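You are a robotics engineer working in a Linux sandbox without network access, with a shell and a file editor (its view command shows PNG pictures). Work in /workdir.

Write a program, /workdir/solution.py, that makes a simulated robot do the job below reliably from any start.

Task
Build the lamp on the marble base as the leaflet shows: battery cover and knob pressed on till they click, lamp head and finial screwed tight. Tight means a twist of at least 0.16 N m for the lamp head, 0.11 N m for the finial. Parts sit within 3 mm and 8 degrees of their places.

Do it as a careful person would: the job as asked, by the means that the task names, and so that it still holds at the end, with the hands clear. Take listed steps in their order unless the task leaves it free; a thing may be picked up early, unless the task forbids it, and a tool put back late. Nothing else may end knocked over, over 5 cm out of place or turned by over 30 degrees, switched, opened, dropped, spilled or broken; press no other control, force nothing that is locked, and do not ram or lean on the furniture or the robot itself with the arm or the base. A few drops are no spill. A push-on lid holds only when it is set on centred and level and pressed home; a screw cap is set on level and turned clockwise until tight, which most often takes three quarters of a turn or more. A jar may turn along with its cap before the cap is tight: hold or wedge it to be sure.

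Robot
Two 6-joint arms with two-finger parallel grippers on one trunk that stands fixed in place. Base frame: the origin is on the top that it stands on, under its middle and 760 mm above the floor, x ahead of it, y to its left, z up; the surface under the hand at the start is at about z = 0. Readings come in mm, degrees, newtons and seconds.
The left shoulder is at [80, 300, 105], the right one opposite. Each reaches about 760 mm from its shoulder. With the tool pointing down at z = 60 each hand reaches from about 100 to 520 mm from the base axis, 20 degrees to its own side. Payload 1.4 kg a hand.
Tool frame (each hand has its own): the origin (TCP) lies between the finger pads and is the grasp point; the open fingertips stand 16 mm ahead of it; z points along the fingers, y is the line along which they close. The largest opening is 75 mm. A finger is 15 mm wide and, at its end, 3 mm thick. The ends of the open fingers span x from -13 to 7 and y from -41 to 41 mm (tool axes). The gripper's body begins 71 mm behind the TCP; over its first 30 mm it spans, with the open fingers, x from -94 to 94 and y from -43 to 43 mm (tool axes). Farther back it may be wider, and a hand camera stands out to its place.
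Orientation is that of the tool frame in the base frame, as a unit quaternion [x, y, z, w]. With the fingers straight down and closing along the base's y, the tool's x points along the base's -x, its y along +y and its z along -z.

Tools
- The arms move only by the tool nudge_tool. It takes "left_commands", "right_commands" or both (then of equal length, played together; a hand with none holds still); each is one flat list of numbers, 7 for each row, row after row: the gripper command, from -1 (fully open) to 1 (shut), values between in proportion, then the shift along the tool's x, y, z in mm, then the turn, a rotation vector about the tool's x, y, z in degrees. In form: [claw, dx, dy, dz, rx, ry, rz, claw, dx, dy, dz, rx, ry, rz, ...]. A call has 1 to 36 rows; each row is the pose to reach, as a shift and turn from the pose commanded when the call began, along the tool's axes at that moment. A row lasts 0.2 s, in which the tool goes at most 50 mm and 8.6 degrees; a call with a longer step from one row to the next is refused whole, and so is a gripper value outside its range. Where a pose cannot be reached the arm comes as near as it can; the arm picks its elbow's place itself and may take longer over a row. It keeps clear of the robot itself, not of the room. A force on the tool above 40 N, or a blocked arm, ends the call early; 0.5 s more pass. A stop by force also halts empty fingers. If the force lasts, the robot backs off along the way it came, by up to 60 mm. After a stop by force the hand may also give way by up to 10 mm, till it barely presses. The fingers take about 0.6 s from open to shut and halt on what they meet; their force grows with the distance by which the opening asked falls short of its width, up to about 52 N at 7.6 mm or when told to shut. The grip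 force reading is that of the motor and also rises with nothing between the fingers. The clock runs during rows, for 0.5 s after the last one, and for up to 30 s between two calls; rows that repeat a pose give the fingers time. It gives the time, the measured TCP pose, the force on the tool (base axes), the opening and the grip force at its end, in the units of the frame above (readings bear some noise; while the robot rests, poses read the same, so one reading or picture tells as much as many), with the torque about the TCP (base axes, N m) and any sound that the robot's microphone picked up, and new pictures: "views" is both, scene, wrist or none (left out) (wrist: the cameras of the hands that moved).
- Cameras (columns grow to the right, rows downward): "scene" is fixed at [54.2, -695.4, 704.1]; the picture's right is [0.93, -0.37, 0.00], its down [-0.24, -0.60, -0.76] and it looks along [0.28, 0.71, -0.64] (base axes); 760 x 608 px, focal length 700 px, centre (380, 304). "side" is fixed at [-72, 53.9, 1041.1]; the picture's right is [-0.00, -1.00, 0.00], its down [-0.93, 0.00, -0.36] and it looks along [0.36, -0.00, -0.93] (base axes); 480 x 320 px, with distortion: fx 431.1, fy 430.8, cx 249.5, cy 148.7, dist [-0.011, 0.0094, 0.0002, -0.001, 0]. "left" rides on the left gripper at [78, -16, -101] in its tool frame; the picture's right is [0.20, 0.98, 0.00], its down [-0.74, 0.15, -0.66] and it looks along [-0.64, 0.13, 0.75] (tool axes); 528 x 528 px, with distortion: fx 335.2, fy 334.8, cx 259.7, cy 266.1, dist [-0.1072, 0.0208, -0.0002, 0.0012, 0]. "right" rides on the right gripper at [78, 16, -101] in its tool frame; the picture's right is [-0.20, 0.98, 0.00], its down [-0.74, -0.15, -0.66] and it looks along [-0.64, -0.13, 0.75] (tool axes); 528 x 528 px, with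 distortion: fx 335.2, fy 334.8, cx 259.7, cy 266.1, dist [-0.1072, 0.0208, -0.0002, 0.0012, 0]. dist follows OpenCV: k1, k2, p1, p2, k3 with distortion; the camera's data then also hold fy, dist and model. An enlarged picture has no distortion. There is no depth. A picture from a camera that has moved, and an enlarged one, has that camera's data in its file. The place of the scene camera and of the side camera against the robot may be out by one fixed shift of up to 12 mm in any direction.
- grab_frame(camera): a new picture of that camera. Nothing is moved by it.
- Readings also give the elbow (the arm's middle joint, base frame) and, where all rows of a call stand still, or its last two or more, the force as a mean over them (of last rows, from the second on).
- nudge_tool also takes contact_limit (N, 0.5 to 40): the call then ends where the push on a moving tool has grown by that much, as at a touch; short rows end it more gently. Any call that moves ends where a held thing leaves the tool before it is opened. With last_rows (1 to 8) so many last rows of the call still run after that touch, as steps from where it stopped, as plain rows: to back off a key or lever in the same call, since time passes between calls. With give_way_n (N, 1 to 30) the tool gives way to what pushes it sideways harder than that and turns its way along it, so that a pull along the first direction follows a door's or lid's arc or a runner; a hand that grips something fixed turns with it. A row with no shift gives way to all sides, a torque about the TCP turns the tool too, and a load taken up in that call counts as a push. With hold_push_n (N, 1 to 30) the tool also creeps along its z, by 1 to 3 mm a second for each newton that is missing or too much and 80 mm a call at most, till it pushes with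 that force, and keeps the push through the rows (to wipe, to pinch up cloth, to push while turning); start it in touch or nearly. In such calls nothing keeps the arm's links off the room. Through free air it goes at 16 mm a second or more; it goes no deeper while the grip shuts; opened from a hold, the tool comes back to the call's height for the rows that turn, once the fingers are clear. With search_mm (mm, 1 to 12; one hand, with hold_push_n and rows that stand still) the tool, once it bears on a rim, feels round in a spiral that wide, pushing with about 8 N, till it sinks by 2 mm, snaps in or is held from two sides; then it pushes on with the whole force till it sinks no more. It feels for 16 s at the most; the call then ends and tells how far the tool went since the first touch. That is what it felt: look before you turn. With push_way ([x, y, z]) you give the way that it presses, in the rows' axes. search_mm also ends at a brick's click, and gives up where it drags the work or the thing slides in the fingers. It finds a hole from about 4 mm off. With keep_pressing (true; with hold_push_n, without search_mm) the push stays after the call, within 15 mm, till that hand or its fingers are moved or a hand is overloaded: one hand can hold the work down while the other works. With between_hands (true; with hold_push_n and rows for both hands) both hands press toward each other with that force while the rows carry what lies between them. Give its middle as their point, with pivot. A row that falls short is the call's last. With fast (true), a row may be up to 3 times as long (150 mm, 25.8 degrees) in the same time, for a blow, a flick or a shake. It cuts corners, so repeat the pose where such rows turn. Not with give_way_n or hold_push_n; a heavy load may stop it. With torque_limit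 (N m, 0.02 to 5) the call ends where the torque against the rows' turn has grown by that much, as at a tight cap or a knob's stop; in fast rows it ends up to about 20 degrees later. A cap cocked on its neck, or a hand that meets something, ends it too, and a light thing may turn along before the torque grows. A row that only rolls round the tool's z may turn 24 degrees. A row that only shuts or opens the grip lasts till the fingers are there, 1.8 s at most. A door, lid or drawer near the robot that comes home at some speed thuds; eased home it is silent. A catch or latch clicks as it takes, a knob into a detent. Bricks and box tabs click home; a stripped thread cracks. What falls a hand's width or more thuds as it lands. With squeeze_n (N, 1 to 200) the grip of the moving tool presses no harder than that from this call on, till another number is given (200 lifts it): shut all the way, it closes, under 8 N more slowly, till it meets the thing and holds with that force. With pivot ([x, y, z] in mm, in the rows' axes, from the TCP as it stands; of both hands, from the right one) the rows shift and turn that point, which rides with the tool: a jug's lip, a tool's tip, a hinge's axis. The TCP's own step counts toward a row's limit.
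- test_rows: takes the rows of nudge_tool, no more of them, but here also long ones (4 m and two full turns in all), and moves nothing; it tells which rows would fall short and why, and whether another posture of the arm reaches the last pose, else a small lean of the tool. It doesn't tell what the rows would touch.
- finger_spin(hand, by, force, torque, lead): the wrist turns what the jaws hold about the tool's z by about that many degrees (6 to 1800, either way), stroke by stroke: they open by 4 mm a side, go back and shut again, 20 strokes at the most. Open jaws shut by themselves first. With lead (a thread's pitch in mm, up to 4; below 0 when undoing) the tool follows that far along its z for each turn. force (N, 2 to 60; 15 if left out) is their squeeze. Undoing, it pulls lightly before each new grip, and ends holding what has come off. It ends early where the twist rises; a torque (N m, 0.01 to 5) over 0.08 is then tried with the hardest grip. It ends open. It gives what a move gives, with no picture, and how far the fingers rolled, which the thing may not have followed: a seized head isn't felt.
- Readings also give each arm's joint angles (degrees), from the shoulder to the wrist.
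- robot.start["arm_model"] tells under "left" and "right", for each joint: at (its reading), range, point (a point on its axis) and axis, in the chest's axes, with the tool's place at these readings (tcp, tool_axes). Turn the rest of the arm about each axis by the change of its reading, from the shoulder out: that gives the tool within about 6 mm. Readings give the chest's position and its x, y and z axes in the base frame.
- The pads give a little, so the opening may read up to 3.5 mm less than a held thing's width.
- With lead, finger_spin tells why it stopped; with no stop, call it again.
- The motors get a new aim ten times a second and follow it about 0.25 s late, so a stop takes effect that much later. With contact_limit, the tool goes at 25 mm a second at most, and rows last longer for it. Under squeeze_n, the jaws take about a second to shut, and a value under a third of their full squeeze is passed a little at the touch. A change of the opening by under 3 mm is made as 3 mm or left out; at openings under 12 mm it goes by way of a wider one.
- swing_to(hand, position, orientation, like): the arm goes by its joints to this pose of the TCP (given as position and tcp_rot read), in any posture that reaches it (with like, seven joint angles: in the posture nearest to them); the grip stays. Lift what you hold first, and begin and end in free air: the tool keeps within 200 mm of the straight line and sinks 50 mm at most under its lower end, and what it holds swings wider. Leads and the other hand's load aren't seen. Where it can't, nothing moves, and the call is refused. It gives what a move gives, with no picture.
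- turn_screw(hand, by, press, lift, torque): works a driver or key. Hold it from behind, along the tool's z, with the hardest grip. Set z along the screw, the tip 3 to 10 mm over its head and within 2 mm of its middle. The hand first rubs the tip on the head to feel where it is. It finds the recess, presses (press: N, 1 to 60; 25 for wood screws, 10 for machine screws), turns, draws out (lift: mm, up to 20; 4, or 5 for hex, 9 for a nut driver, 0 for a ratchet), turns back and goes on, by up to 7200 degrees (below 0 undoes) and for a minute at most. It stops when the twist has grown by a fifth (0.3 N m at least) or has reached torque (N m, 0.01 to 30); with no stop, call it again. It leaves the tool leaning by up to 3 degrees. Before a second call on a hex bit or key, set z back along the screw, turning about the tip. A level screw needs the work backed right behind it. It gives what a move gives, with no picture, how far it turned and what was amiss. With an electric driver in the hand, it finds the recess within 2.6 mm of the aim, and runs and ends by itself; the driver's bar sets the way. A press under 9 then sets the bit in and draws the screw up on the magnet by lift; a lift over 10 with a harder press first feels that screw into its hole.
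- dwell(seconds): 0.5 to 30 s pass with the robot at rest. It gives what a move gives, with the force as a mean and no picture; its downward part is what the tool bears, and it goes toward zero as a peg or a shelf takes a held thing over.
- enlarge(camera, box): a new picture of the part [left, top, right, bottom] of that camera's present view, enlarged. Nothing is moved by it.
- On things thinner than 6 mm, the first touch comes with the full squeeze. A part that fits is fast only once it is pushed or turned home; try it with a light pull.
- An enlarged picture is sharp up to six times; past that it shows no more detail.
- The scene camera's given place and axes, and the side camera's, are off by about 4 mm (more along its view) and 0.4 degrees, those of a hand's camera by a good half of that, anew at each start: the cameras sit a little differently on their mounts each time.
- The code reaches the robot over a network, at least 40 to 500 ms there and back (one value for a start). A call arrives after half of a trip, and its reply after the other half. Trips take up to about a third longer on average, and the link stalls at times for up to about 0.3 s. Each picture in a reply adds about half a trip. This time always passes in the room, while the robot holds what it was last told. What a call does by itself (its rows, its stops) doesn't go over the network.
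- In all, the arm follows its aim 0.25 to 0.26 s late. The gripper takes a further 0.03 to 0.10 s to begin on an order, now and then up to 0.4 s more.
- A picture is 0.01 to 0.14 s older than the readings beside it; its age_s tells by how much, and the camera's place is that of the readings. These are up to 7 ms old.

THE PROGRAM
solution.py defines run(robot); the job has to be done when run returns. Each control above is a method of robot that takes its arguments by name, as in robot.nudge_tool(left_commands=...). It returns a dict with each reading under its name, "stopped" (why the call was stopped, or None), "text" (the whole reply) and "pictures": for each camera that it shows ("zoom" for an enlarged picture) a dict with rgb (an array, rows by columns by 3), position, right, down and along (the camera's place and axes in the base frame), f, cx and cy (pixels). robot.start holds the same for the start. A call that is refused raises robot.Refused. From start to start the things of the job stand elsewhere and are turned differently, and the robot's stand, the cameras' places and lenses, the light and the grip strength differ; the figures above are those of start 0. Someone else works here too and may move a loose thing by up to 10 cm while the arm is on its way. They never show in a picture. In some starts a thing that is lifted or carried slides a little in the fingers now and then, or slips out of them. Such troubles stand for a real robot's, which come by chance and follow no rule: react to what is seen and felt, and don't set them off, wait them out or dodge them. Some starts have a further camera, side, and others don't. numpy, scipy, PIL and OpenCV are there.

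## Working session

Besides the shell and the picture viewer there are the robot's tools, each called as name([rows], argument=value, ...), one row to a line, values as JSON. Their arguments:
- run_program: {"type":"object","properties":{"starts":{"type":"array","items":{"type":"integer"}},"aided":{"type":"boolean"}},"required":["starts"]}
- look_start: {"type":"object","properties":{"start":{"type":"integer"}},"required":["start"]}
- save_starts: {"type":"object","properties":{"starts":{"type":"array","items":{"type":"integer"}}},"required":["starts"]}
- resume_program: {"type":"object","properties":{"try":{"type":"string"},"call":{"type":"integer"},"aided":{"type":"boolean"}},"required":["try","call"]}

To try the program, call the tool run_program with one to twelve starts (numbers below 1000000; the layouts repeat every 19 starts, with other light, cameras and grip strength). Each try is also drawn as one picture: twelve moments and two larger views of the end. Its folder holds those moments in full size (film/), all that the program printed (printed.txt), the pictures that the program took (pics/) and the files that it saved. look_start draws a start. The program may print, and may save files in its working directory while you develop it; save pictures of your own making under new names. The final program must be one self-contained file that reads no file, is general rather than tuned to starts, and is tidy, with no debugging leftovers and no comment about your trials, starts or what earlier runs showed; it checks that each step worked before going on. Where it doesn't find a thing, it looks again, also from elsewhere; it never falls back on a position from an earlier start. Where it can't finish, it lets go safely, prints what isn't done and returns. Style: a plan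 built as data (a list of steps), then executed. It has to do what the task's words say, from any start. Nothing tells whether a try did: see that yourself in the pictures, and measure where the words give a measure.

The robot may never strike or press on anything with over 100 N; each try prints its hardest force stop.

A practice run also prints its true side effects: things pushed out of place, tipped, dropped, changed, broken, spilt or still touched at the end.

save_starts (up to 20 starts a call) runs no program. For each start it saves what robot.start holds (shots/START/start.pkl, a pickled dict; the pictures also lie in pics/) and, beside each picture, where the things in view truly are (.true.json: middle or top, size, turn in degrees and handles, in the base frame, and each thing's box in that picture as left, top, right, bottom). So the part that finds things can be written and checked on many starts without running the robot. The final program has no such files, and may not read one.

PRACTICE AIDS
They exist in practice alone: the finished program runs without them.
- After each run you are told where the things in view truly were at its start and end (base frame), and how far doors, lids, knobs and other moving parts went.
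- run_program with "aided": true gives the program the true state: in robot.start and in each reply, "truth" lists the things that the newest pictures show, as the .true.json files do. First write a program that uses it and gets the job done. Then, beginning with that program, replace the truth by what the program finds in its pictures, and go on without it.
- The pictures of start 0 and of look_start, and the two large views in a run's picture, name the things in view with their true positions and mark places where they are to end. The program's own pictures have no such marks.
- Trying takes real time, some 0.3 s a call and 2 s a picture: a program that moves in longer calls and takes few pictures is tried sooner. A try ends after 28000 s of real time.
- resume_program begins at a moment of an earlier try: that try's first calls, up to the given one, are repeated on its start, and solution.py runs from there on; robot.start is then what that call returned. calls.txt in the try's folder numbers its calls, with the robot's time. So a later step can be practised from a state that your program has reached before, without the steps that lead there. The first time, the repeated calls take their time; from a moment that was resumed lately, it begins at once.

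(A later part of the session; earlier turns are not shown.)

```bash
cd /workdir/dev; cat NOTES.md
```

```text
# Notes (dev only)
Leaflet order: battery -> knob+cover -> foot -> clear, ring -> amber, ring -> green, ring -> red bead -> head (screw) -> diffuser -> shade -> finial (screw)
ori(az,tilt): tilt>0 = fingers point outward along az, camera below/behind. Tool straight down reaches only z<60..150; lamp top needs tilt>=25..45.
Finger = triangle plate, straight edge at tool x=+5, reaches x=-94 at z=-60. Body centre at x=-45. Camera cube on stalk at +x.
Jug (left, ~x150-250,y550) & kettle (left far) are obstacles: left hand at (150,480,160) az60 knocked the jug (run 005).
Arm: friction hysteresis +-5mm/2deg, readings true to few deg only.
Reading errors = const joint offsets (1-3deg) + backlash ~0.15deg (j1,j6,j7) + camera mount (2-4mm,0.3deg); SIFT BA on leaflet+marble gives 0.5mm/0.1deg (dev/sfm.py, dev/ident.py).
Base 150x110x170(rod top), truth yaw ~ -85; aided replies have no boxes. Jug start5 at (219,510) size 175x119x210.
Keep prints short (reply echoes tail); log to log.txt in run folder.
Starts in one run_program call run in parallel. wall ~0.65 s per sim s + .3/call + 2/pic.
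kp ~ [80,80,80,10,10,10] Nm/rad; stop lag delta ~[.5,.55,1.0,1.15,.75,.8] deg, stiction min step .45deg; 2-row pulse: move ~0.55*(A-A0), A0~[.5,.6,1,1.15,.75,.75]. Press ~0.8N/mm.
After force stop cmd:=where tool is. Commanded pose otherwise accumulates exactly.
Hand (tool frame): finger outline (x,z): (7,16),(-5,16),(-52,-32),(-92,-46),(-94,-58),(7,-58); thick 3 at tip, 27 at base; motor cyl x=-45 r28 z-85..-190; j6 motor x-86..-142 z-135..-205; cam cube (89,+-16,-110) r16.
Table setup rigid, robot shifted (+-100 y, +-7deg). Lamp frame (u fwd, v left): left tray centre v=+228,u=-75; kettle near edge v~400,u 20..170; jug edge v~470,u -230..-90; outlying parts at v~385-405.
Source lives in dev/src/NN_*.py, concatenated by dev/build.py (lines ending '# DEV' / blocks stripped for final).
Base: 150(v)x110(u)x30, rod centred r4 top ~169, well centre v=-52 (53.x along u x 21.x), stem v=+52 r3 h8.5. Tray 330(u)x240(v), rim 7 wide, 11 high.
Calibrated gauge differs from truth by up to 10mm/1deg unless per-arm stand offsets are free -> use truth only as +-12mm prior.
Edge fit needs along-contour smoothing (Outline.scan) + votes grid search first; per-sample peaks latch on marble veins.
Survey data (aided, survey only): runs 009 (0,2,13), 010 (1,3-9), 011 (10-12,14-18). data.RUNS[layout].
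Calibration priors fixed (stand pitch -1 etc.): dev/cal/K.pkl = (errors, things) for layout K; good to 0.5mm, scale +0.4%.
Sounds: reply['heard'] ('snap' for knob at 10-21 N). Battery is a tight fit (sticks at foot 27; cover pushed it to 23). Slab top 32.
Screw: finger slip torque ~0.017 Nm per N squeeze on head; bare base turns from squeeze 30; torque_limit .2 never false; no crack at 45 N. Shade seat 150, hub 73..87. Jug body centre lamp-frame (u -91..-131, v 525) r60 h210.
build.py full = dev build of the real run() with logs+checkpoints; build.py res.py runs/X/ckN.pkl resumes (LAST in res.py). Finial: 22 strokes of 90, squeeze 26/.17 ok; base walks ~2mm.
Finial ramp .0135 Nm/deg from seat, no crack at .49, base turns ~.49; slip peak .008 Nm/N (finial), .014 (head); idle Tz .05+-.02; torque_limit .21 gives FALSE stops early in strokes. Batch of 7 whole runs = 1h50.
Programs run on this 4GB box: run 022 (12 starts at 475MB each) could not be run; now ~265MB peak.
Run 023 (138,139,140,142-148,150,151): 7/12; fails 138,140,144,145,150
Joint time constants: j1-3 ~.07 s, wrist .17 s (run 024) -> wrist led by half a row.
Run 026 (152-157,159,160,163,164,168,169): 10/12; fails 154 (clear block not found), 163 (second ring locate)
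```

```bash
cd /workdir/dev; cat src/00_head.py src/10_solids.py src/20_chain.py src/25_hand.py src/30_view.py
```

```text
"""Builds the column lamp of the leaflet on its marble base.

Lengths are in mm and angles in degrees. A pose is a 4 x 4 matrix in the base frame.
"""
import contextlib
import copy
import functools
import itertools
from dataclasses import dataclass

import cv2
import numpy as np
from scipy.spatial import ConvexHull
from scipy.spatial.transform import Rotation

import pickle, time, traceback  # DEV
np.set_printoptions(precision=2, suppress=True, linewidth=220)  # DEV
LOG, KEPT = [], []  # DEV
def log(*a): LOG or LOG.append(open('log.txt', 'w')); print(*a, file=LOG[0], flush=True)  # DEV
def keep(arm, picture, rig): KEPT.append(1); open('views.pkl', 'ab').write(pickle.dumps(dict(side=arm.side, picture={**picture, 'rgb': cv2.imencode('.png', picture['rgb'])[1]}, states={s: (a.q, a.slack, a.opening) for s, a in rig.arms.items()}, truth=arm.reply.get('truth'), errors=getattr(rig, 'errors', None), things={n: f for n, (_, f) in getattr(rig, 'things', {}).items()}, held={s: a.load and a.load[1] for s, a in rig.arms.items()}))); log('  picture', len(KEPT) - 1, arm.side)  # DEV
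UP = np.array([0.0, 0.0, 1.0])


class Trouble(Exception):
    """Something did not work; the step that it belongs to may be tried again."""


class Stopped(Trouble):
    """A move ended early."""


class Moved(Trouble):
    """Things are not where they were."""

    def __init__(self, *names):
        super().__init__(f"no longer in its place: {', '.join(names)}")
        self.names = list(names)


# ---------------------------------------------------------------- geometry

def turn(vector):
    """The rotation matrix of a rotation vector."""
    return cv2.Rodrigues(np.radians(np.asarray(vector, float)))[0]


def turn_of(matrix):
    """The rotation vector of a rotation matrix or a pose."""
    return Rotation.from_matrix(matrix[:3, :3]).as_rotvec(degrees=True)


def pose(place=(0, 0, 0), axes=np.eye(3)):
    result = np.eye(4)
    result[:3, :3], result[:3, 3] = axes, place
    return result


def standing(place, yaw=0.0):
    return pose(place, turn([0, 0, yaw]))


def inverse(frame):
    return pose(-frame[:3, :3].T @ frame[:3, 3], frame[:3, :3].T)


def apply(frame, points):
    return np.asarray(points, float) @ frame[:3, :3].T + frame[:3, 3]


def shifted(frame, shift):
    return pose(frame[:3, 3] + shift, frame[:3, :3])


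def turned(frame, vector, pivot):
    rotation = turn(vector)
    return pose(pivot + rotation @ (frame[:3, 3] - pivot), rotation @ frame[:3, :3])


def between(first, second, share):
    rotation = turn(share * turn_of(second @ inverse(first)))
    return pose(first[:3, 3] + share * (second - first)[:3, 3], rotation @ first[:3, :3])


def hand_axes(heading, tilt):
    """Tool axes with a level closing line and the fingers tilted from straight down toward the heading."""
    return turn([0, 0, heading]) @ turn([0, -tilt, 0]) @ np.diag([-1.0, 1.0, -1.0])


def way(heading):
    return np.array([np.cos(np.radians(heading)), np.sin(np.radians(heading)), 0.0])


def heading_of(vector):
    return float(np.degrees(np.arctan2(vector[1], vector[0])))


def lean_of(frame):
    """How far the frame's z leans from the vertical."""
    return float(np.degrees(np.arccos(np.clip(frame[2, 2], -1, 1))))


def wrap(angle, period=360.0):
    return (angle + period / 2) % period - period / 2


def unit(vectors):
    return vectors / np.maximum(np.linalg.norm(vectors, axis=-1, keepdims=True), 1e-9)
def show(view, items):  # DEV
    im = view.rgb[..., ::-1].copy()  # DEV
    for (solid, frame), colour in zip(items, [(0, 255, 0)] + [(0, 0, 255)] * 20):  # DEV
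        points = apply(frame, solid.outline(apply(inverse(frame), view.eye))[0])  # DEV
        for u in view.project(points[view.sees(points, items, own=solid)]): cv2.circle(im, tuple((u * 16).astype(int)), 12, colour, -1, cv2.LINE_AA, 4)  # DEV
    cv2.imwrite(f'v{view.number:03d}.jpg', im)  # DEV


# ---------------------------------------------------------------- solid models

def circle(radius, z, sides=48, centre=(0, 0)):
    angles = 2 * np.pi * np.arange(sides) / sides
    return np.c_[centre[0] + radius * np.cos(angles), centre[1] + radius * np.sin(angles), np.full(sides, z)]


def lathe(profile, sides=48, centre=(0, 0)):
    """The corners of a body turned from (radius, z) pairs."""
    return np.vstack([circle(radius, z, sides, centre) for radius, z in profile])


def oblong(length, width, z, centre=(0, 0)):
    corners = [(1, 1), (-1, 1), (-1, -1), (1, -1)]
    return np.array([[centre[0] + a * length / 2, centre[1] + b * width / 2, z] for a, b in corners])


def box(length, width, bottom, top, centre=(0, 0)):
    return np.vstack([oblong(length, width, bottom, centre), oblong(length, width, top, centre)])


class Solid:
    """Convex pieces, with sample points on their edges and on the rims of their holes.

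    With a window, given by its radius and its height, the first piece is hollow and open at the top."""

    def __init__(self, pieces, rims=(), spacing=1.5, faint_above=np.inf, window=None):
        self.corners, self.window = np.vstack(pieces), window
        self.radius = np.linalg.norm(self.corners[:, :2], axis=1).max()
        self.height = self.corners[:, 2].max()
        self.size = np.linalg.norm(self.corners, axis=1).mean()
        self.faces, edges = [], []
        for corners in pieces:
            hull = ConvexHull(corners)
            self.faces.append(np.unique(hull.equations.round(5), axis=0))
            for face, neighbours in enumerate(hull.neighbors):
                for opposite, other in enumerate(neighbours):
                    normals = hull.equations[[face, other], :3]
                    if other > face and normals[0] @ normals[1] < 0.9999:
                        start, end = corners[np.delete(hull.simplices[face], opposite)]
                        forward = np.cross(*normals) @ (end - start) > 0
                        edges.append((start, end, *(normals if forward else normals[::-1])))
        for rim, normal in rims:
            for start, end, facing in zip(rim, np.roll(rim, 1, axis=0), np.broadcast_to(normal, rim.shape)):
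                edges.append((start, end, facing, np.zeros(3)))
        samples = []
        for start, end, left, right in edges:
            count = max(1, round(np.linalg.norm(end - start) / spacing))
            samples += [(start + (end - start) * (k + 0.5) / count, (end - start) / count, left, right)
                        for k in range(count)]
        self.points, self.runs, self.left, self.right = np.array(samples).transpose(1, 0, 2)
        self.sharp, self.plain = (self.left * self.right).sum(1) < 0.93, self.points[:, 2] < faint_above
        probes = np.vstack([self.corners, self.points])
        self.probes = probes[np.unique(np.rint(probes / 4), axis=0, return_index=True)[1]]
        self.middle = (self.corners.min(0) + self.corners.max(0)) / 2
        self.bound = np.linalg.norm(self.corners - self.middle, axis=1).max()

    def outline(self, eye):
        """The samples that an eye in the solid's own frame sees as edges, and the way that they run."""
        rays = eye - self.points
        left, right = (rays * self.left).sum(1) > 0, (rays * self.right).sum(1) > 0
        shown = np.flatnonzero(((left != right) | (left & self.sharp)) & self.plain)
        shown = shown[~self.hides(self.points[shown], eye, -0.2)]
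        upper = np.where(left & right, self.left[:, 2] >= self.right[:, 2], left)[shown]
        return self.points[shown], self.runs[shown] * np.where(upper, 1, -1)[:, None]

    def hides(self, points, eye, margin):
        """Whether the solid, grown by the margin, lies between each point and the eye."""
        hidden = np.zeros(len(points), bool)
        for faces in self.faces:
            start = points @ faces[:, :3].T + faces[:, 3] - margin
            rate = (eye - points) @ faces[:, :3].T + 1e-9
            crossing = -start / rate
            enters = np.where(rate < 0, crossing, 0).max(1)
            leaves = np.where(rate > 0, crossing, 1).min(1)
            hidden |= np.maximum(enters, 0) < np.minimum(leaves, 1)
            if self.window and faces is self.faces[0] and eye[2] > self.window[1]:
                passing = points + (eye - points) * (self.window[1] - points[:, 2:]) / (eye[2] - points[:, 2:] + 1e-9)
                hidden &= np.maximum(np.hypot(*passing.T[:2]), np.hypot(*points.T[:2])) > self.window[0]
        return hidden

    def distance(self, points):
        """A lower bound of each point's distance from the solid."""
        return np.min([(points @ faces[:, :3].T + faces[:, 3]).max(1) for faces in self.faces], axis=0)


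def lowest(bodies):
    return min(apply(frame, solid.corners)[:, 2].min() for solid, frame in bodies)


def clearance(bodies, obstacles, enough=30.0):
    """The least gap, up to enough, between two lists of placed solids."""
    least = enough
    for (solid, frame), (other, place) in itertools.product(bodies, obstacles):
        if np.linalg.norm(apply(frame, solid.middle) - apply(place, other.middle)) < solid.bound + other.bound + least:
            relative = inverse(place) @ frame
            for first, second, change in ((solid, other, relative), (other, solid, inverse(relative))):
                probes = apply(change, first.probes)
                probes = probes[np.linalg.norm(probes - second.middle, axis=1) < second.bound + max(least, 0)]
                if len(probes):
                    least = min(least, second.distance(probes).min())
    return least


# ---------------------------------------------------------------- kinematics

JOINTS = [0, 1, 3, 4, 5, 6]
USUAL_BACKLASH = np.array([0.16, 0.05, 0.04, 0.05, 0.11, 0.07])
USUAL_SAG = np.array([0.0, 0.0, 0.6, 0.0, 0.7, 0.0])
HAND_MASS_CENTRE = np.array([-50.0, 0.0, -115.0])
LEVER = 150.0


class Chain:
    """An arm's kinematics, with the errors between its readings and its true pose."""

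    def __init__(self, model, chest):
        self.at = np.array(model["at"], float)[JOINTS]
        self.limits = np.array(model["range"], float)[JOINTS]
        self.points = apply(chest, np.array(model["point"])[JOINTS])
        self.axes = unit(np.array(model["axis"], float)[JOINTS]) @ chest[:3, :3].T
        self.tool = chest @ pose(model["tcp"], Rotation.from_matrix(np.array(model["tool_axes"]).T).as_matrix())
        self.offsets = np.zeros(6)
        self.sag, self.backlash = USUAL_SAG, USUAL_BACKLASH
        self.stand = self.mount = np.eye(4)

    def frames(self, q):
        """The tool's pose, and a point and the axis of every joint."""
        rotation, shift, points, axes = np.eye(3), np.zeros(3), [], []
        for point, axis, angle in zip(self.points, self.axes, q - self.at):
            points.append(rotation @ point + shift)
            axes.append(rotation @ axis)
            rotation = rotation @ turn(axis * angle)
            shift = points[-1] - rotation @ point
        return pose(shift, rotation) @ self.tool, np.array(points), np.array(axes)

    def read_pose(self, q):
        return self.frames(q)[0]

    def jacobian(self, q, point=None):
        """The shift of a point on the tool and the tool's turn for one degree of each joint."""
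        tool, points, axes = self.frames(q)
        point = tool[:3, 3] if point is None else point
        return np.vstack([np.radians(np.cross(axes, point - points)).T, axes.T])

    def loads(self, q):
        """The lever, in units of 100 mm, of the weight that each joint bears."""
        tool, points, axes = self.frames(q)
        reaches = apply(tool, HAND_MASS_CENTRE) - points
        reaches[1] += (points[2] - points[1]) / 2
        return (reaches[:, 0] * axes[:, 1] - reaches[:, 1] * axes[:, 0]) / 100

    def wrist(self, q):
        """The pose of the wrist, which is the one that the tool would have with the last two joints straight."""
        return self.stand @ self.read_pose(np.r_[(q + self.offsets)[:4], 90, 0])

    def forearm(self, q):
        """The pose of the forearm, with its x from the elbow to the wrist."""
        _, points, axes = self.frames(q + self.offsets)
        along = unit(points[3] - points[2])
        return self.stand @ pose(points[2], np.c_[along, axes[2], np.cross(along, axes[2])])

    def error(self, q):
        """The true joint angles less the read ones: fixed offsets, and the sag under the hand's weight."""
        return self.offsets + self.sag * self.loads(q)

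    def true_pose(self, q, slack=0.0):
        """The tool's true pose; the slack, from -1 to 1, is where each joint stands in its backlash."""
        return self.stand @ self.read_pose(q + self.error(q) - slack * self.backlash)

    def solve(self, target, guess=None):
        """The readings at which the tool truly has the target pose, or None."""
        q = self.match(inverse(self.stand) @ target, self.guess(target) if guess is None else guess + self.offsets)
        if q is None:
            return None
        q = q - self.error(q - self.offsets)
        return q if self.room(q) > 0 else None

    def match(self, target, guess):
        q = np.array(guess, float)
        weights = np.r_[1, 1, 1, np.full(3, np.radians(LEVER))]
        for _ in range(25):
            tool = self.read_pose(q)
            miss = weights * np.r_[(target - tool)[:3, 3], turn_of(target @ inverse(tool))]
            if np.linalg.norm(miss) < 0.02:
                return q
            slope = weights[:, None] * self.jacobian(q)
            step = np.linalg.solve(slope.T @ slope + 1e-3 * np.eye(6), slope.T @ miss)
            q += step * min(1, 35 / np.abs(step).max(), 0.6 * q[2] / max(-step[2], 1e-6))
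        return None

    def room(self, q):
        """How far the joints are from their ends, less what leading them against friction takes."""
        return np.minimum(q - self.limits[:, 0], self.limits[:, 1] - q).min() - 2.5

    def guess(self, target):
        """A plain posture that faces the target."""
        bearing = heading_of(apply(target, [-45, 0, -165]) - self.points[0])
        roll = wrap(heading_of(target[:3, 1]) - 90 - bearing)
        return np.array([bearing * np.sign(self.axes[0, 2]), 20, 90, 45, 90, roll * np.sign(self.axes[5] @ -self.tool[:3, 2])])


# ---------------------------------------------------------------- the hand's shape

PAD = np.array([0.0, 0.0, 9.0])
TIP_CORNERS = np.array([[6.5, 0, 16], [-5, 0, 16]])
FINGER_OUTLINE = [(6.5, 16, 3), (-5, 16, 3), (-52, -32, 19), (-60, -58, 27), (6.5, -58, 27)]
FINGER_HEEL = [(-50, -32, 19), (-94, -46, 24), (-94, -71, 27), (6.5, -71, 27), (6.5, -50, 25)]
FINGERS = {
    sign: Solid([np.array([[x, sign * y, z] for x, z, thick in outline for y in (0, thick)])
                 for outline in (FINGER_OUTLINE, FINGER_HEEL)], spacing=5)
    for sign in (1, -1)}
PALM = Solid([box(101, 82, -88, -64, (-43.5, 0)), lathe([(29, -195), (29, -88)], 12, (-45, 0))], spacing=10)
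CAMERA = Solid([apply(pose([78, 0, -101], turn([0, -40, 0])), box(34, 70, -30, 0)), box(90, 40, -135, -105, (28, 0))],
               spacing=10)
WRIST = Solid([box(60, 62, -205, -133, (-113, 0)), box(85, 90, -272, -195, (-55, 0))], spacing=15)
FOREARM = Solid([np.array([[x, y, z] for x, z in ((-40, -40), (-40, 40), (50, 95), (290, 40), (290, -40)) for y in (-45, 45)])],
                spacing=20)


@dataclass
class ArmState:
    """What an arm read at one moment."""
    chain: Chain
    q: np.ndarray
    slack: np.ndarray
    opening: float

    def tool(self):
        return self.chain.true_pose(self.q, self.slack)

    def bodies(self):
        return hand_bodies(self.tool(), self.opening) + [(WRIST, self.chain.wrist(self.q))]


def hand_bodies(tool, opening):
    return [(PALM, tool)] + [(FINGERS[sign], tool @ pose([0, sign * opening / 2, 0])) for sign in FINGERS]


# ---------------------------------------------------------------- pictures

TONES = np.array([[0.2, 0.7, 0.4], [0.2, 0.0, -0.8], [0.2, -0.7, 0.4]], np.float32)


class View:
    """A hand camera's picture without distortion, with the state of the arms when it was taken."""

    def __init__(self, picture, state, states):
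        self.state, self.states = state, states
        self.focal = np.array([picture["f"], picture.get("fy", picture["f"])], float)
        self.centre = np.array([picture["cx"], picture["cy"]]) - 0.5
        self.rgb = np.ascontiguousarray(picture["rgb"])
        if picture.get("dist") is not None:
            lens = np.array([[self.focal[0], 0, self.centre[0]], [0, self.focal[1], self.centre[1]], [0, 0, 1]])
            maps = cv2.initUndistortRectifyMap(lens, np.array(picture["dist"]), None, lens,
                                               self.rgb.shape[1::-1], cv2.CV_32FC1)
            self.rgb = cv2.remap(self.rgb, *maps, cv2.INTER_CUBIC, borderMode=cv2.BORDER_REPLICATE)
        axes = Rotation.from_matrix(np.c_[picture["right"], picture["down"], picture["along"]]).as_matrix()
        self.on_tool = inverse(state.chain.read_pose(state.q)) @ pose(picture["position"], axes)
        self.number = len(KEPT) - 1  # DEV
        self.place()

    def place(self):
        """Sets the camera's pose from the arm's present calibration."""
        self.pose = self.state.tool() @ self.state.chain.mount @ self.on_tool

    @property
    def eye(self):
        return self.pose[:3, 3]

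    def project(self, points):
        local = (points - self.eye) @ self.pose[:3, :3]
        return self.centre + self.focal * local[..., :2] / np.maximum(local[..., 2:], 1.0)

    def rays(self, pixels):
        plane = (pixels - self.centre) / self.focal
        return unit(np.concatenate([plane, np.ones_like(plane[..., :1])], axis=-1)) @ self.pose[:3, :3].T

    def inside(self, pixels, border=3):
        return ((pixels > border) & (pixels < np.array(self.rgb.shape[1::-1]) - 1 - border)).all(-1)

    def sees(self, points, others=(), margin=1.0, own=None):
        """Whether each point is in the picture and not behind a hand or one of the placed solids."""
        seen = self.inside(self.project(points)) & ((points - self.eye) @ self.pose[:3, 2] > 20)
        for solid, frame in [body for state in self.states for body in state.bodies()] + list(others):
            if solid is not own:
                back = inverse(frame)
                seen[seen] = ~solid.hides(apply(back, points[seen]), apply(back, self.eye), margin)
        return seen

    def merits(self, points, others=()):
        """From 0 to 1, how well the view shows each of these points on the table: near, from above and not hidden."""
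        rays = self.eye - points
        distance = np.linalg.norm(rays, axis=1)
        steep = np.clip(rays[:, 2] / distance / 0.85, 0, 1) ** 3
        return self.sees(points, others, 6) * steep * np.minimum(280 / distance, 1) ** 2

    def slopes(self, pixels, blur):
        """The gradients of the three tones at a table of pixel positions, scaled so that a step reads its height."""
        blur = 0.8 * 1.4 ** max(0, round(np.log(blur / 0.8) / np.log(1.4)))
        size, border = np.array(self.rgb.shape[1::-1]), 4 * blur + 3
        left, top = np.clip(pixels.min((0, 1)) - border, 0, size - 2).astype(int)
        right, bottom = np.clip(pixels.max((0, 1)) + border, 2, size).astype(int)
        smooth = cv2.GaussianBlur(tones(self.rgb[top:bottom, left:right]), (0, 0), blur)
        return [sample(cv2.Sobel(smooth, -1, *order, ksize=1, scale=1.25 * np.hypot(blur, 0.8)), pixels - [left, top])
                for order in ((1, 0), (0, 1))]


def tones(rgb):
    """Brightness, red against blue and purple against green, as logarithms."""
    return np.log(rgb.astype(np.float32) + 25) @ TONES


def sample(image, pixels):
    """The image's values at a table of pixel positions."""
    return cv2.remap(image, pixels.astype(np.float32), None, cv2.INTER_LINEAR, borderMode=cv2.BORDER_REPLICATE)
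```

```bash
cd /workdir/dev; cat src/35_fit.py src/40_calib.py src/45_arm.py src/50_models.py
```

```text
# ---------------------------------------------------------------- fitting

FAINT_EDGE, CLEAR_EDGE, RUN = 0.012, 0.04, 6.0


def refine(misses, spreads, scales, values=None, worth=1.0):
    """The values that make the misses small. Their spreads hold them near zero; misses over a scale count less."""
    spreads = np.asarray(spreads, float)
    values = np.zeros(len(spreads)) if values is None else values
    for scale in scales:
        now = misses(values)
        slope = np.array([misses(values + step) - now for step in np.diag(spreads) * 1e-4]).T * 1e4
        weights = worth / (scale ** 2 + now ** 2)
        firmness = slope.T @ (weights[:, None] * slope) + np.eye(len(spreads))
        values = values - spreads * np.linalg.solve(firmness, slope.T @ (weights * now) + values / spreads)
    misses(values)
    return values


class Outline:
    """The edges that a placed solid should show in a view, and what the picture has beside them."""

    def __init__(self, view, solid, frame, others=(), chosen=None):
        points, runs = solid.outline(apply(inverse(frame), view.eye))
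        kept = view.sees(apply(frame, points), others, own=solid)
        if chosen is not None:
            kept &= chosen(points)
        self.view, self.frame, self.points = view, frame, points[kept]
        self.pixels = view.project(apply(frame, self.points))
        runs = view.project(apply(frame, self.points + runs[kept])) - self.pixels
        self.normals = unit(runs)[:, ::-1] * [1, -1]
        self.pixel_size = np.linalg.norm(apply(frame, self.points) - view.eye, axis=1) / view.focal[0]
        self.lengths = np.linalg.norm(runs, axis=1) * self.pixel_size
        self.steps = self.heights = self.clarity = self.found = self.strength = None

    def __len__(self):
        return len(self.points)

    def scan(self, reach, blur):
        """Measures how clear an edge there is at each distance, up to so many mm, beside the expected ones."""
        size = np.median(self.pixel_size)
        blur = max(blur / size, 0.8)
        aside = round(3.3 * np.hypot(blur, 1) / blur)
        count = max(int(np.ceil(reach / size / (0.6 * blur))), aside)
        self.steps = np.arange(-count, count + 1) * 0.6 * blur
        trails = self.pixels[:, None] + self.steps[:, None] * self.normals[:, None]
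        across, down = self.view.slopes(trails, blur)
        through = across * self.normals[:, None, :1] + down * self.normals[:, None, 1:]
        apart = (self.pixels[:, None] - self.pixels) * size
        sideways = (apart * self.normals).sum(2)
        near = np.exp(-(apart ** 2).sum(2) / RUN ** 2 - sideways ** 2 + 10 * (self.normals @ self.normals.T - 1))
        near = near * self.lengths + 1e-9
        near /= near.sum(1, keepdims=True)
        through = np.tensordot(near, through, 1)
        self.heights = np.linalg.norm(through, axis=2)
        padded = np.pad(through, ((0, 0), (aside, aside), (0, 0)), "edge")
        shading = (padded[:, 2 * aside:] + padded[:, :-2 * aside]) / 2
        crisp = np.clip(((through - shading) * through).sum(2) / 0.6, 0, self.heights ** 2)
        clutter = near @ (across ** 2 + down ** 2).sum(2)
        self.clarity = crisp / (clutter + FAINT_EDGE ** 2) * self.heights / (self.heights + CLEAR_EDGE)
        return self

    def seek(self, reach):
        """Takes the best edge near each expected one."""
        self.scan(reach, reach / 5)
        before, here, after = self.heights[:, :-2], self.heights[:, 1:-1], self.heights[:, 2:]
        clarity = self.clarity[:, 1:-1] * (here >= before) * (here > after)
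        best = np.arange(len(self)), (clarity * np.exp(-(self.steps[1:-1] / self.steps[-1]) ** 2)).argmax(1)
        part = (before - after)[best] / np.minimum(2 * (before - 2 * here + after)[best], -1e-9)
        self.found = self.steps[1:-1][best[1]] + np.clip(part, -0.5, 0.5) * (self.steps[1] - self.steps[0])
        self.strength = clarity[best] * self.lengths
        return self

    def offsets(self, frame):
        return ((self.view.project(apply(frame, self.points)) - self.pixels) * self.normals).sum(1)

    def misses(self, frame):
        """How far, in mm, the solid's edges lie from those found."""
        return (self.offsets(frame) - self.found) * self.pixel_size

    def votes(self, changes):
        """The length of clear edge that agrees with each of these changes of the pose."""
        slope = np.array([self.offsets(moved(self.frame, step)) for step in np.eye(6)])
        places = np.rint((changes @ slope - self.steps[0]) / (self.steps[1] - self.steps[0])).astype(int)
        clarity = np.pad(self.clarity, ((0, 0), (1, 1)))
        return clarity[np.arange(len(self)), np.clip(places + 1, 0, len(self.steps) + 1)] @ self.lengths


def outlines(views, solid, frame, others=(), chosen=None):
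    found = [Outline(view, solid, frame, others, chosen) for view in views]
    return [outline for outline in found if len(outline) > 5]


def moved(frame, values):
    """The pose, shifted by the first three values and turned by the last three about its own origin."""
    return pose(frame[:3, 3] + values[:3], turn(values[3:]) @ frame[:3, :3])


def best_change(shown, spans, grain, size, axes):
    """The change of pose within the spans along the axes, on a grid as fine as the grain, that suits the outlines best."""
    levers = np.r_[1, 1, 1, np.full(3, np.radians(size))]
    counts = np.ceil(np.array(spans) * levers / grain).astype(int)
    grid = np.array(list(itertools.product(*[range(-n, n + 1) for n in counts])))
    changes = (grid * grain / levers) @ np.kron(np.eye(2), axes.T)
    votes = sum(edges.scan(np.linalg.norm(counts) * grain, grain).votes(changes) for edges in shown) + 1e-6
    return changes[np.argmax(votes * (1 - 0.1 * (grid ** 2).sum(1) / (counts @ counts)))]


def search(views, solid, frame, spans, grain, others=(), axes=np.eye(3)):
    return moved(frame, best_change(outlines(views, solid, frame, others), spans, grain, solid.size, axes))


def fit(views, solid, guess, spreads, reaches, others=(), start=None, axes=np.eye(3)):
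    """The pose that fits the edges in the pictures best, as far from the guess as the spreads along the axes allow."""
    start = guess if start is None else start
    spreads, along = np.maximum(spreads, 1e-3), np.kron(np.eye(2), axes)
    values = np.r_[(start - guess)[:3, 3], turn_of(start @ inverse(guess))] @ along
    for reach in reaches:
        found = [each.seek(reach) for each in outlines(views, solid, moved(guess, along @ values), others)]
        if not found:
            raise Trouble("a thing is not in the picture")
        values = refine(lambda values: np.concatenate([each.misses(moved(guess, along @ values)) for each in found]),
                        spreads, [reach, reach / 3, reach / 5], values, 0.1 * np.concatenate([each.strength for each in found]))
    return moved(guess, along @ values)


def relate(views, solid, guess, spreads, known, focus, span, axes=np.eye(3)):
    """The pose of a solid against known ones, above all near the focus; they set each view's camera right on the way."""
    cameras, along, starts = [view.pose for view in views], np.kron(np.eye(2), axes), []
    for view in views:
        for things, reach in ((known + [(solid, guess)], 9), (known, 6)):
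            if shown := [edges for thing in things for edges in outlines([view], *thing, known + [(solid, guess)])]:
                change = best_change(shown, [reach, reach, 0, 0, 0, 0], reach / 15, 1, view.pose[:3, :3])
                view.pose = shifted(view.pose, -change[:3])
        starts.append(search([view], solid, guess, [span, span, 0, 0, 0, 0], 0.5, known, view.pose[:3, :3]))
    values = np.concatenate([np.zeros(6)] + [np.r_[view.eye - camera[:3, 3], 0, 0, 0] for view, camera in zip(views, cameras)])
    spreads = np.r_[np.maximum(spreads, 1e-3), np.tile([1.5, 1.5, 1.5, 0.3, 0.3, 0.3], len(views))]
    for reach in (1.2, 0.9, 0.6):
        own = [edges.seek(reach) for view, start in zip(views, starts) for edges in outlines([view], solid, start, known)]
        rest = [edges.seek(reach) for thing in known for edges in outlines(views, *thing, known + [(solid, starts[0])])]

        def misses(values):
            for view, camera, error in zip(views, cameras, values[6:].reshape(-1, 6)):
                view.pose = shifted(turned(camera, error[3:], focus), error[:3])
            frame = moved(guess, along @ values[:6])
            return np.concatenate([edges.misses(frame) for edges in own] + [edges.misses(edges.frame) for edges in rest])

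        if not own:
            raise Trouble("a thing is not in the picture")
        nearness = [np.exp(-np.linalg.norm(apply(edges.frame, edges.points) - focus, axis=1) / 50) for edges in rest]
        worth = np.concatenate([edges.strength for edges in own] + [edges.strength * near for edges, near in zip(rest, nearness)])
        values = refine(misses, spreads, [10 * reach], values, 50 * worth)
        values = refine(misses, spreads, [reach, reach / 3, reach / 4], values, 0.1 * worth)
        starts = [moved(guess, along @ values[:6])] * len(views)
    log('    cameras', *values[6:].reshape(-1, 6)[:, :3], [round(sum(e.strength.sum() for e in rest if e.view is v) / (1 + sum(e.lengths.sum() for e in rest if e.view is v)), 2) for v in views])  # DEV
    return starts[0]


def support(views, solid, frame, grain, others=()):
    """The share of the solid's outline that the pictures show as clear edges."""
    shown = outlines(views, solid, frame, others)
    agreeing = sum(edges.scan(grain, grain).votes(np.zeros((1, 6)))[0] for edges in shown)
    return agreeing / (sum(edges.lengths.sum() for edges in shown) + 10)


# ---------------------------------------------------------------- calibration

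# For each arm: its joint offsets, camera mount, stand, sag and backlash, as they usually are and as they spread.
USUAL_ERRORS = np.r_[np.zeros(12), 3, 0, -4, 0, -1, 0, USUAL_SAG[2:5], USUAL_BACKLASH]
ERROR_SPREADS = np.r_[2.5, 1.2, 2.5, 2.5, 2.5, 3.5, np.full(3, 2.5), np.full(3, 0.3), 7, 4, 3, 0.25, 0.4, 0.1,
                      0.3, 0.15, 0.3, np.full(6, 0.04)]


def set_errors(chains, views, values):
    """Gives each chain its errors, which are the usual ones and these values."""
    for chain, own in zip(chains, USUAL_ERRORS + values.reshape(len(chains), -1)):
        foot = pose(chain.points[0])
        chain.offsets = own[:6]
        chain.mount = moved(np.eye(4), own[6:12])
        chain.stand = moved(foot, own[12:18]) @ inverse(foot)
        chain.sag = np.r_[0, 0, own[18:21], 0]
        chain.backlash = own[21:]
    for view in views:
        view.place()


def track_features(views):
    """Rows of (view, track, column, row) for the features that several views share."""
    finder, matcher, found = cv2.SIFT_create(contrastThreshold=0.02), cv2.BFMatcher(), []
    for view in views:
        keys, marks = finder.detectAndCompute(cv2.cvtColor(view.rgb, cv2.COLOR_RGB2GRAY), None)
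        pixels = np.array([key.pt for key in keys]).reshape(-1, 2) - 0.25
        free = view.sees(view.eye + 500 * view.rays(pixels), margin=5)
        found.append((pixels[free], marks[free]))
    leader = {}

    def lead(feature):
        while leader.setdefault(feature, feature) != feature:
            feature = leader[feature]
        return feature

    for a, b in itertools.combinations(range(len(views)), 2):
        if min(len(found[a][0]), len(found[b][0])) < 15:
            continue
        pairs = np.array([(best.queryIdx, best.trainIdx) for best, second in
                          matcher.knnMatch(found[a][1], found[b][1], k=2) if best.distance < 0.72 * second.distance])
        if len(pairs) < 15:
            continue
        planes = [(found[k][0][pairs[:, side]] - views[k].centre) / views[k].focal for side, k in enumerate((a, b))]
        agree = cv2.findEssentialMat(*planes, np.eye(3), cv2.RANSAC, 0.999, 0.002)[1]
        if agree is not None and agree.sum() >= 12:
            for first, second in pairs[agree[:, 0] > 0]:
                leader[lead((a, first))] = lead((b, second))
    groups = {}
    for feature in list(leader):
        groups.setdefault(lead(feature), []).append(feature)
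    tracks = [group for group in groups.values() if len(group) >= 3 and len({v for v, _ in group}) == len(group)]
    return np.array([(v, number, *found[v][0][k]) for number, group in enumerate(tracks) for v, k in group])


def ray_misses(views, rows):
    """By how many pixels each feature's ray misses the point where the rays of its track meet, and that point."""
    view, track = rows[:, 0].astype(int), np.unique(rows[:, 1], return_inverse=True)[1]
    eyes, rays = np.array([v.eye for v in views])[view], np.zeros((len(rows), 3))
    for number, v in enumerate(views):
        rays[view == number] = v.rays(rows[view == number, 2:])
    across = np.eye(3) - rays[:, :, None] * rays[:, None, :]
    matrix, vector = np.tile(1e-6 * np.eye(3), (track.max() + 1, 1, 1)), np.zeros((track.max() + 1, 3, 1))
    np.add.at(matrix, track, across)
    np.add.at(vector, track, across @ eyes[:, :, None])
    points = np.linalg.solve(matrix, vector)[track, :, 0]
    return (unit(points - eyes) - rays) * views[0].focal[0], points


# ---------------------------------------------------------------- moving an arm

WIDEST, MOST_ROWS = 75.0, 36
STIFFNESS = np.radians([80.0, 80.0, 80.0, 10.0, 10.0, 10.0])
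FRICTION = np.array([0.43, 0.2, 1.0, 0.62, 0.68, 0.8])
FRICTION_BY_LOAD = np.array([0.0, 0.26, 0.0, 0.47, 0.6, 0.0])
DROOP = np.array([0.0, 0.08, 0.17, 0.0, 0.0, 0.0])
TAP_SCATTER = np.array([0.07, 0.13, 0.09, 0.08, 0.07, 0.07])
PULSE_YIELD = 0.55
JOINT_LEVERS = np.array([8.0, 8.0, 7.0, 6.0, 6.0, 5.0])
SLOWNESS = np.array([0.0, 0.0, 0.0, 0.5, 0.5, 0.5])     # in rows: how much later than the others a joint follows
EACH = np.arange(6)


class Arm:
    """One arm, led by its joints: each is commanded ahead of its goal by what its friction holds back."""

    def __init__(self, robot, side):
        self.robot, self.side = robot, side
        self.chain = Chain(robot.start["arm_model"][side], pose(robot.start["chest position"]))
        self.q = self.chain.at.copy()
        self.slack = np.zeros(6)
        self.opening = self.asked_opening = WIDEST
        self.command = self.chain.read_pose(self.q)
        self.lag, self.breakaway = np.array([DROOP, -DROOP]), np.zeros((2, 6))
        self.rest = np.array([10.0, -35.0, 100.0, 65.0, 90.0, 0.0])
        self.load, self.weight = None, 0.0
        self.reply, self.sounds = robot.start, ""
        self.partner = None

    def state(self):
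        return ArmState(self.chain, self.q, self.slack, self.opening)

    def tool(self):
        return self.chain.true_pose(self.q, self.slack)

    def bodies(self, tool=None, opening=None):
        """The hand with its camera and its load, where it is or at another pose."""
        tool = self.tool() if tool is None else tool
        carried = [(self.load[0], tool @ self.load[1])] if self.load else []
        return hand_bodies(tool, self.opening if opening is None else opening) + [(CAMERA, tool)] + carried

    def links(self, q):
        """The hand, the wrist and the forearm in a posture."""
        return self.bodies(self.chain.true_pose(q)) + [(WRIST, self.chain.wrist(q)), (FOREARM, self.chain.forearm(q))]

    def drag(self, q, ways):
        """How far each joint, moving in these ways, stays behind its command."""
        return FRICTION + FRICTION_BY_LOAD * np.abs(self.chain.loads(q)) + self.lag[(ways > 0).astype(int), EACH]

    def take(self, reply):
        q = np.array(reply[f"{self.side}_joint angles"], float)[JOINTS]
        slope, rounding = self.chain.jacobian(q)[:3], reply[f"{self.side}_position"] - self.chain.read_pose(q)[:3, 3]
        q += np.linalg.solve(slope.T @ slope + 8 * np.eye(6), slope.T @ rounding)
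        self.slack = np.clip(self.slack + (q - self.q) / np.maximum(self.chain.backlash, 0.01), -1, 1)
        self.q, self.opening, self.reply = q, reply[f"{self.side}_opening"], reply
        self.sounds += str(reply.get("heard", ""))

    def play(self, rows, **options):
        """Plays the rows; a refusal or an early stop is trouble."""
        try:
            self.take(self.robot.nudge_tool(**{f"{self.side}_commands": np.ravel(rows).tolist()}, **options))
        except self.robot.Refused as refusal:
            raise Trouble(f"a move of the {self.side} arm was refused: {refusal}") from refusal
        if self.reply["stopped"]:
            self.halt(self.reply["stopped"].split(";")[0])

    def halt(self, reason):
        """Ends a move. A stop resets the commands of both arms, so both are given new ones."""
        log('   HALT', self.side, self.reply['time_s'], self.tool()[:3, 3], 'F', self.reply[self.side + '_wrist_force'], self.opening, reason)  # DEV
        for arm in (self, self.partner):
            arm.swing(arm.q)
        raise Stopped(f"the {self.side} arm {reason}")

    def send(self, commands, **options):
        """Plays joint commands."""
        poses = [self.command]
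        for q in commands:
            last, target = poses[-1], self.chain.read_pose(q + self.pushing(q, self.weight * UP))
            step = inverse(last) @ target
            count = int(max(np.linalg.norm(step[:3, 3]) / 49, np.linalg.norm(turn_of(step)) / 8.4)) + 1
            poses += [between(last, target, (k + 1) / count) for k in range(count)]
        for first in range(1, len(poses), MOST_ROWS):
            targets = poses[first:first + MOST_ROWS]
            rows = [[1 - 2 * self.asked_opening / WIDEST, *row[:3, 3], *turn_of(row)] for row in inverse(self.command) @ targets]
            self.play(rows, **options)
            self.command = targets[-1]
            log('   send', self.side, len(rows), self.reply['time_s'], self.tool()[:3, 3], 'lag', commands[-1] - self.q, 'F', self.reply[self.side + '_wrist_force'], self.opening, self.reply['stopped'] or '', [(k, v) for k, v in self.reply.items() if not k.startswith(('left', 'right', 'chest', 'stopped', 'text', 'time_s', 'pictures', 'truth'))] or '')  # DEV
            if np.abs(turn_of(self.command @ inverse(self.chain.read_pose(self.q)))).max() > 25:
                self.halt("did not follow")

    def swing(self, q):
        """Goes to a posture by an absolute order, after which the commanded pose is known exactly."""
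        self.command = self.chain.read_pose(q)
        with contextlib.suppress(self.robot.Refused):
            self.take(self.robot.swing_to(
                hand=self.side, position=self.command[:3, 3].tolist(), like=np.insert(q, 2, 0).tolist(),
                orientation=Rotation.from_matrix(self.command[:3, :3]).as_quat().tolist()))
            log('   swing', self.reply['time_s'], self.q - q)  # DEV

    def course(self, postures, pace):
        """Joint angles row by row along the postures, at most about pace mm apart, eased at both ends."""
        postures = np.array([self.q, *postures])
        along = np.r_[0, np.cumsum(np.linalg.norm(np.diff(postures, axis=0) * JOINT_LEVERS, axis=1) + 1e-6)]
        count = int(along[-1] / pace) + 3
        speeds = np.minimum(np.minimum(np.arange(count) + 0.7, np.arange(count)[::-1] + 0.4), 2.5)
        marks = np.cumsum(speeds) / speeds.sum() * along[-1]
        return np.array([np.interp(marks, along, column) for column in postures.T]).T

    def leads(self, course):
        """For each row of a course, the way that each joint is moving: -1, 0 or 1."""
        ways, heading, anchor = np.zeros_like(course), np.zeros(6), self.q.copy()
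        for joint in EACH:
            begun = 0
            for row, angle in enumerate(course[:, joint]):
                if (angle - anchor[joint]) * heading[joint] >= 0 and heading[joint]:
                    anchor[joint], begun = angle, row + 1
                elif abs(angle - anchor[joint]) > 0.3:
                    heading[joint], anchor[joint] = np.sign(angle - anchor[joint]), angle
                    ways[begun:row, joint], begun = heading[joint], row + 1
                ways[row, joint] = heading[joint]
        return ways

    def follow(self, postures, pace=40.0, push=0.0, free=True, **options):
        """Moves through the postures, pushing down with so many N; in free air it learns from where it comes to rest."""
        course, before = self.course(postures, pace), self.q
        ways, ahead = self.leads(course), course + SLOWNESS * np.diff(course, axis=0, append=course[-1:])
        commands = [q + way * self.drag(q, way) + self.pushing(q, -push * UP) for q, way in zip(ahead, ways)]
        self.send([*commands, commands[-1]], **options)
        if free and np.abs(course[-1] - self.q).max() > 3.5:
            self.halt("did not arrive")
        if free:
            sure = (ways[-1] * (course[-1] - course[max(-6, -len(course))]) > 0.6) & (np.abs(self.q - before) > 1)
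            short = (course[-1] - self.q) * sure
            if self.load:
                sag = self.pushing(self.q, UP) * sure
                self.weight = np.clip(self.weight + sag @ short / (sag @ sag + 0.7), 0, 3)
            else:
                self.learn(self.lag, ways[-1], 0.5 * np.clip(ways[-1] * short, -0.3, 0.3))
        log('     follow short', ways[-1] * (course[-1] - self.q), 'ways', ways[-1], 'weight', round(self.weight, 2))  # DEV

    @staticmethod
    def learn(table, ways, change):
        index = (ways > 0).astype(int), EACH
        table[index] = np.clip(table[index] + change * np.abs(ways), -0.5, 1.0)

    def line(self, target, start=None, q=None):
        """The postures along a straight line of the tool, or None."""
        start, q = (self.tool(), self.q) if start is None else (start, q)
        step = inverse(start) @ target
        count = int(max(np.linalg.norm(step[:3, 3]) / 15, np.linalg.norm(turn_of(step)) / 5)) + 1
        postures = []
        for k in range(count):
            q = self.chain.solve(between(start, target, (k + 1) / count), q)
            if q is None:
                return None
            postures.append(q)
        return postures

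    def glide(self, target, pace=25.0, **options):
        """Moves the tool along a straight line."""
        postures = self.line(target)
        if postures is None:
            raise Trouble(f"the {self.side} arm does not reach {target[:3, 3].round()}")
        self.follow(postures, pace, **options)

    def circle(self, start, pivot, angle, **options):
        """Moves the tool from a pose round the vertical through a point."""
        postures = [self.q]
        for part in np.linspace(0, angle, int(abs(angle) / 5) + 2)[1:]:
            postures.append(self.chain.solve(turned(start, part * UP, pivot), postures[-1]))
            if postures[-1] is None:
                postures.pop()
                break
        self.follow(postures, 50, **options)

    def settle(self, target, point, within, tries=8):
        """Taps the joints, in steps finer than their friction allows otherwise, till the tool has the pose.

        The tolerances are those of a point in the tool frame: sideways, in height, in lean and in heading.
        It gives the miss that is left, as a multiple of them."""
        within = np.array(within)[[0, 0, 1, 2, 2, 3]]
        for count in range(tries + 1):
            tool = self.tool()
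            miss = np.r_[apply(target, point) - apply(tool, point), turn_of(target @ inverse(tool))] / within
            log('     settle miss', miss * within)  # DEV
            if np.abs(miss).max() < 1 + 0.06 * count or count == tries:
                break
            self.tap(fewest_steps(self.chain.jacobian(self.q, apply(tool, point)) / within[:, None], miss))
        return np.abs(miss).max()

    def tap(self, wanted):
        """Moves each joint by about so much, with a short pulse past its friction."""
        ways, before = np.sign(wanted), self.q
        wanted = np.abs(wanted) + np.abs(ways) * self.chain.backlash * (1 - ways * self.slack)
        small, drag = wanted < 0.6, self.drag(before, ways)
        pulse = ways * (drag + np.where(small, self.breakaway[(ways > 0).astype(int), EACH] + wanted / PULSE_YIELD, wanted))
        rest = ways * np.where(small, wanted, drag + wanted)
        self.send([before + pulse, before + pulse, before + rest, before + rest])
        gone = ways * (self.q - before)
        short = np.clip(0.6 * (wanted - gone) / PULSE_YIELD, -0.3, 0.3)
        self.learn(self.breakaway, ways, np.where(gone < 0.03, 0.12 + 0.5 * wanted, short) * small)
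        self.learn(self.lag, ways, 0.4 * short * ~small)
        log('     tap', wanted * ways, 'gone', self.q - before)  # DEV

    def set_opening(self, opening, **options):
        """Works the fingers and leaves the arm as it is."""
        self.asked_opening = float(np.clip(opening, 0, WIDEST))
        row = [1 - 2 * self.asked_opening / WIDEST, 0, 0, 0, 0, 0, 0]
        self.play([row] * (2 if opening else 6), **options)
        log('   fingers', self.side, self.reply['time_s'], self.opening, self.reply[self.side + '_grip_force'], self.tool()[:3, 3], self.reply['stopped'] or '', self.reply.get('heard', ''))  # DEV

    def pushing(self, q, force, point=PAD):
        """The joint commands, beyond a posture, with which a point in the tool frame pushes with this force."""
        return self.chain.jacobian(q, apply(self.chain.read_pose(q), point))[:3].T @ force / np.radians(1000) / STIFFNESS


def fewest_steps(slope, miss):
    """Joint steps that take most of the miss away, with as few and as sure-footed joints as will do."""
    scatter = TAP_SCATTER * np.linalg.norm(slope, axis=0)
    best, steps = np.inf, np.zeros(6)
    for count in range(1, 7):
        for joints in map(list, itertools.combinations(EACH, count)):
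            part = slope[:, joints]
            step = np.linalg.solve(part.T @ part + np.diag((scatter[joints] * 3) ** 2), part.T @ miss)
            left = ((miss - part @ step) ** 2).sum() + (scatter[joints] ** 2 * (1 + 9 * step ** 2) + 0.02).sum()
            if left < best:
                best, steps = left, np.zeros(6)
                steps[joints] = step
    return steps


# ---------------------------------------------------------------- the things on the table

SLAB_TOP, ROD_TOP, WELL, STEM = 32.0, 170.0, (0.0, -52.0), (0.0, 52.0)
BASE = Solid([box(110, 150, 2, SLAB_TOP),
              lathe([(4, SLAB_TOP), (4, ROD_TOP - 2.3), (2.8, ROD_TOP)], 24),
              lathe([(3, SLAB_TOP), (3, SLAB_TOP + 8), (2.5, SLAB_TOP + 8.5)], 16, STEM)],
             [(oblong(54, 22, SLAB_TOP, WELL), UP)], faint_above=ROD_TOP - 3)
TRAY_FLOOR = 5.0
RAILS = [box(330, 6, 0, 11, (0, 117)), box(330, 6, 0, 11, (0, -117)), box(6, 240, 0, 11, (162, 0)),
         box(6, 240, 0, 11, (-162, 0))]
TRAY = Solid(RAILS + [box(329, 239, 0, TRAY_FLOOR)], [(oblong(318, 228, TRAY_FLOOR), UP)], spacing=4)
TRAY_RIM = Solid(RAILS, spacing=4)
TRAY_BESIDE_BASE = {"left": (-40.0, 230.0), "right": (-30.0, -235.0)}

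# Room that the hands keep out of: behind the base, where the leaflet leans, and past the trays.
BEHIND_BASE = Solid([np.array([[x, y, z] for x, z in ((132, 0), (400, 0), (400, 290), (305, 290)) for y in (-225, 225)])],
                    spacing=15)
KETTLE_ROOM = np.array([[x, y, z] for x, y in ((58, 190), (85, 165), (460, 165), (460, 400), (0, 400), (15, 280))
                        for z in (0, 270)])
JUG_ROOM = np.vstack([lathe([(64, 0), (64, 85), (55, 215)], 16, (x, 299)) for x in (-92, -64)])
PAST_TRAY = {"left": Solid([KETTLE_ROOM, JUG_ROOM], spacing=15),
             "right": Solid([box(700, 200, 0, 100, (0, -360))], spacing=15)}
UNSEEN_PARTS = Solid([box(470, 380, 0, 95)], spacing=15)
UNSEEN_LAMP = Solid([lathe([(125, 0), (125, 190)], 12)], spacing=15)
MAST = Solid([lathe([(65, 0), (65, 60)], 12), box(120, 70, 0, 500, (-30, 0))], spacing=15)
ARM_FOOT = Solid([lathe([(73, 0), (73, 145)], 16), box(92, 210, 0, 60)], spacing=10)
```

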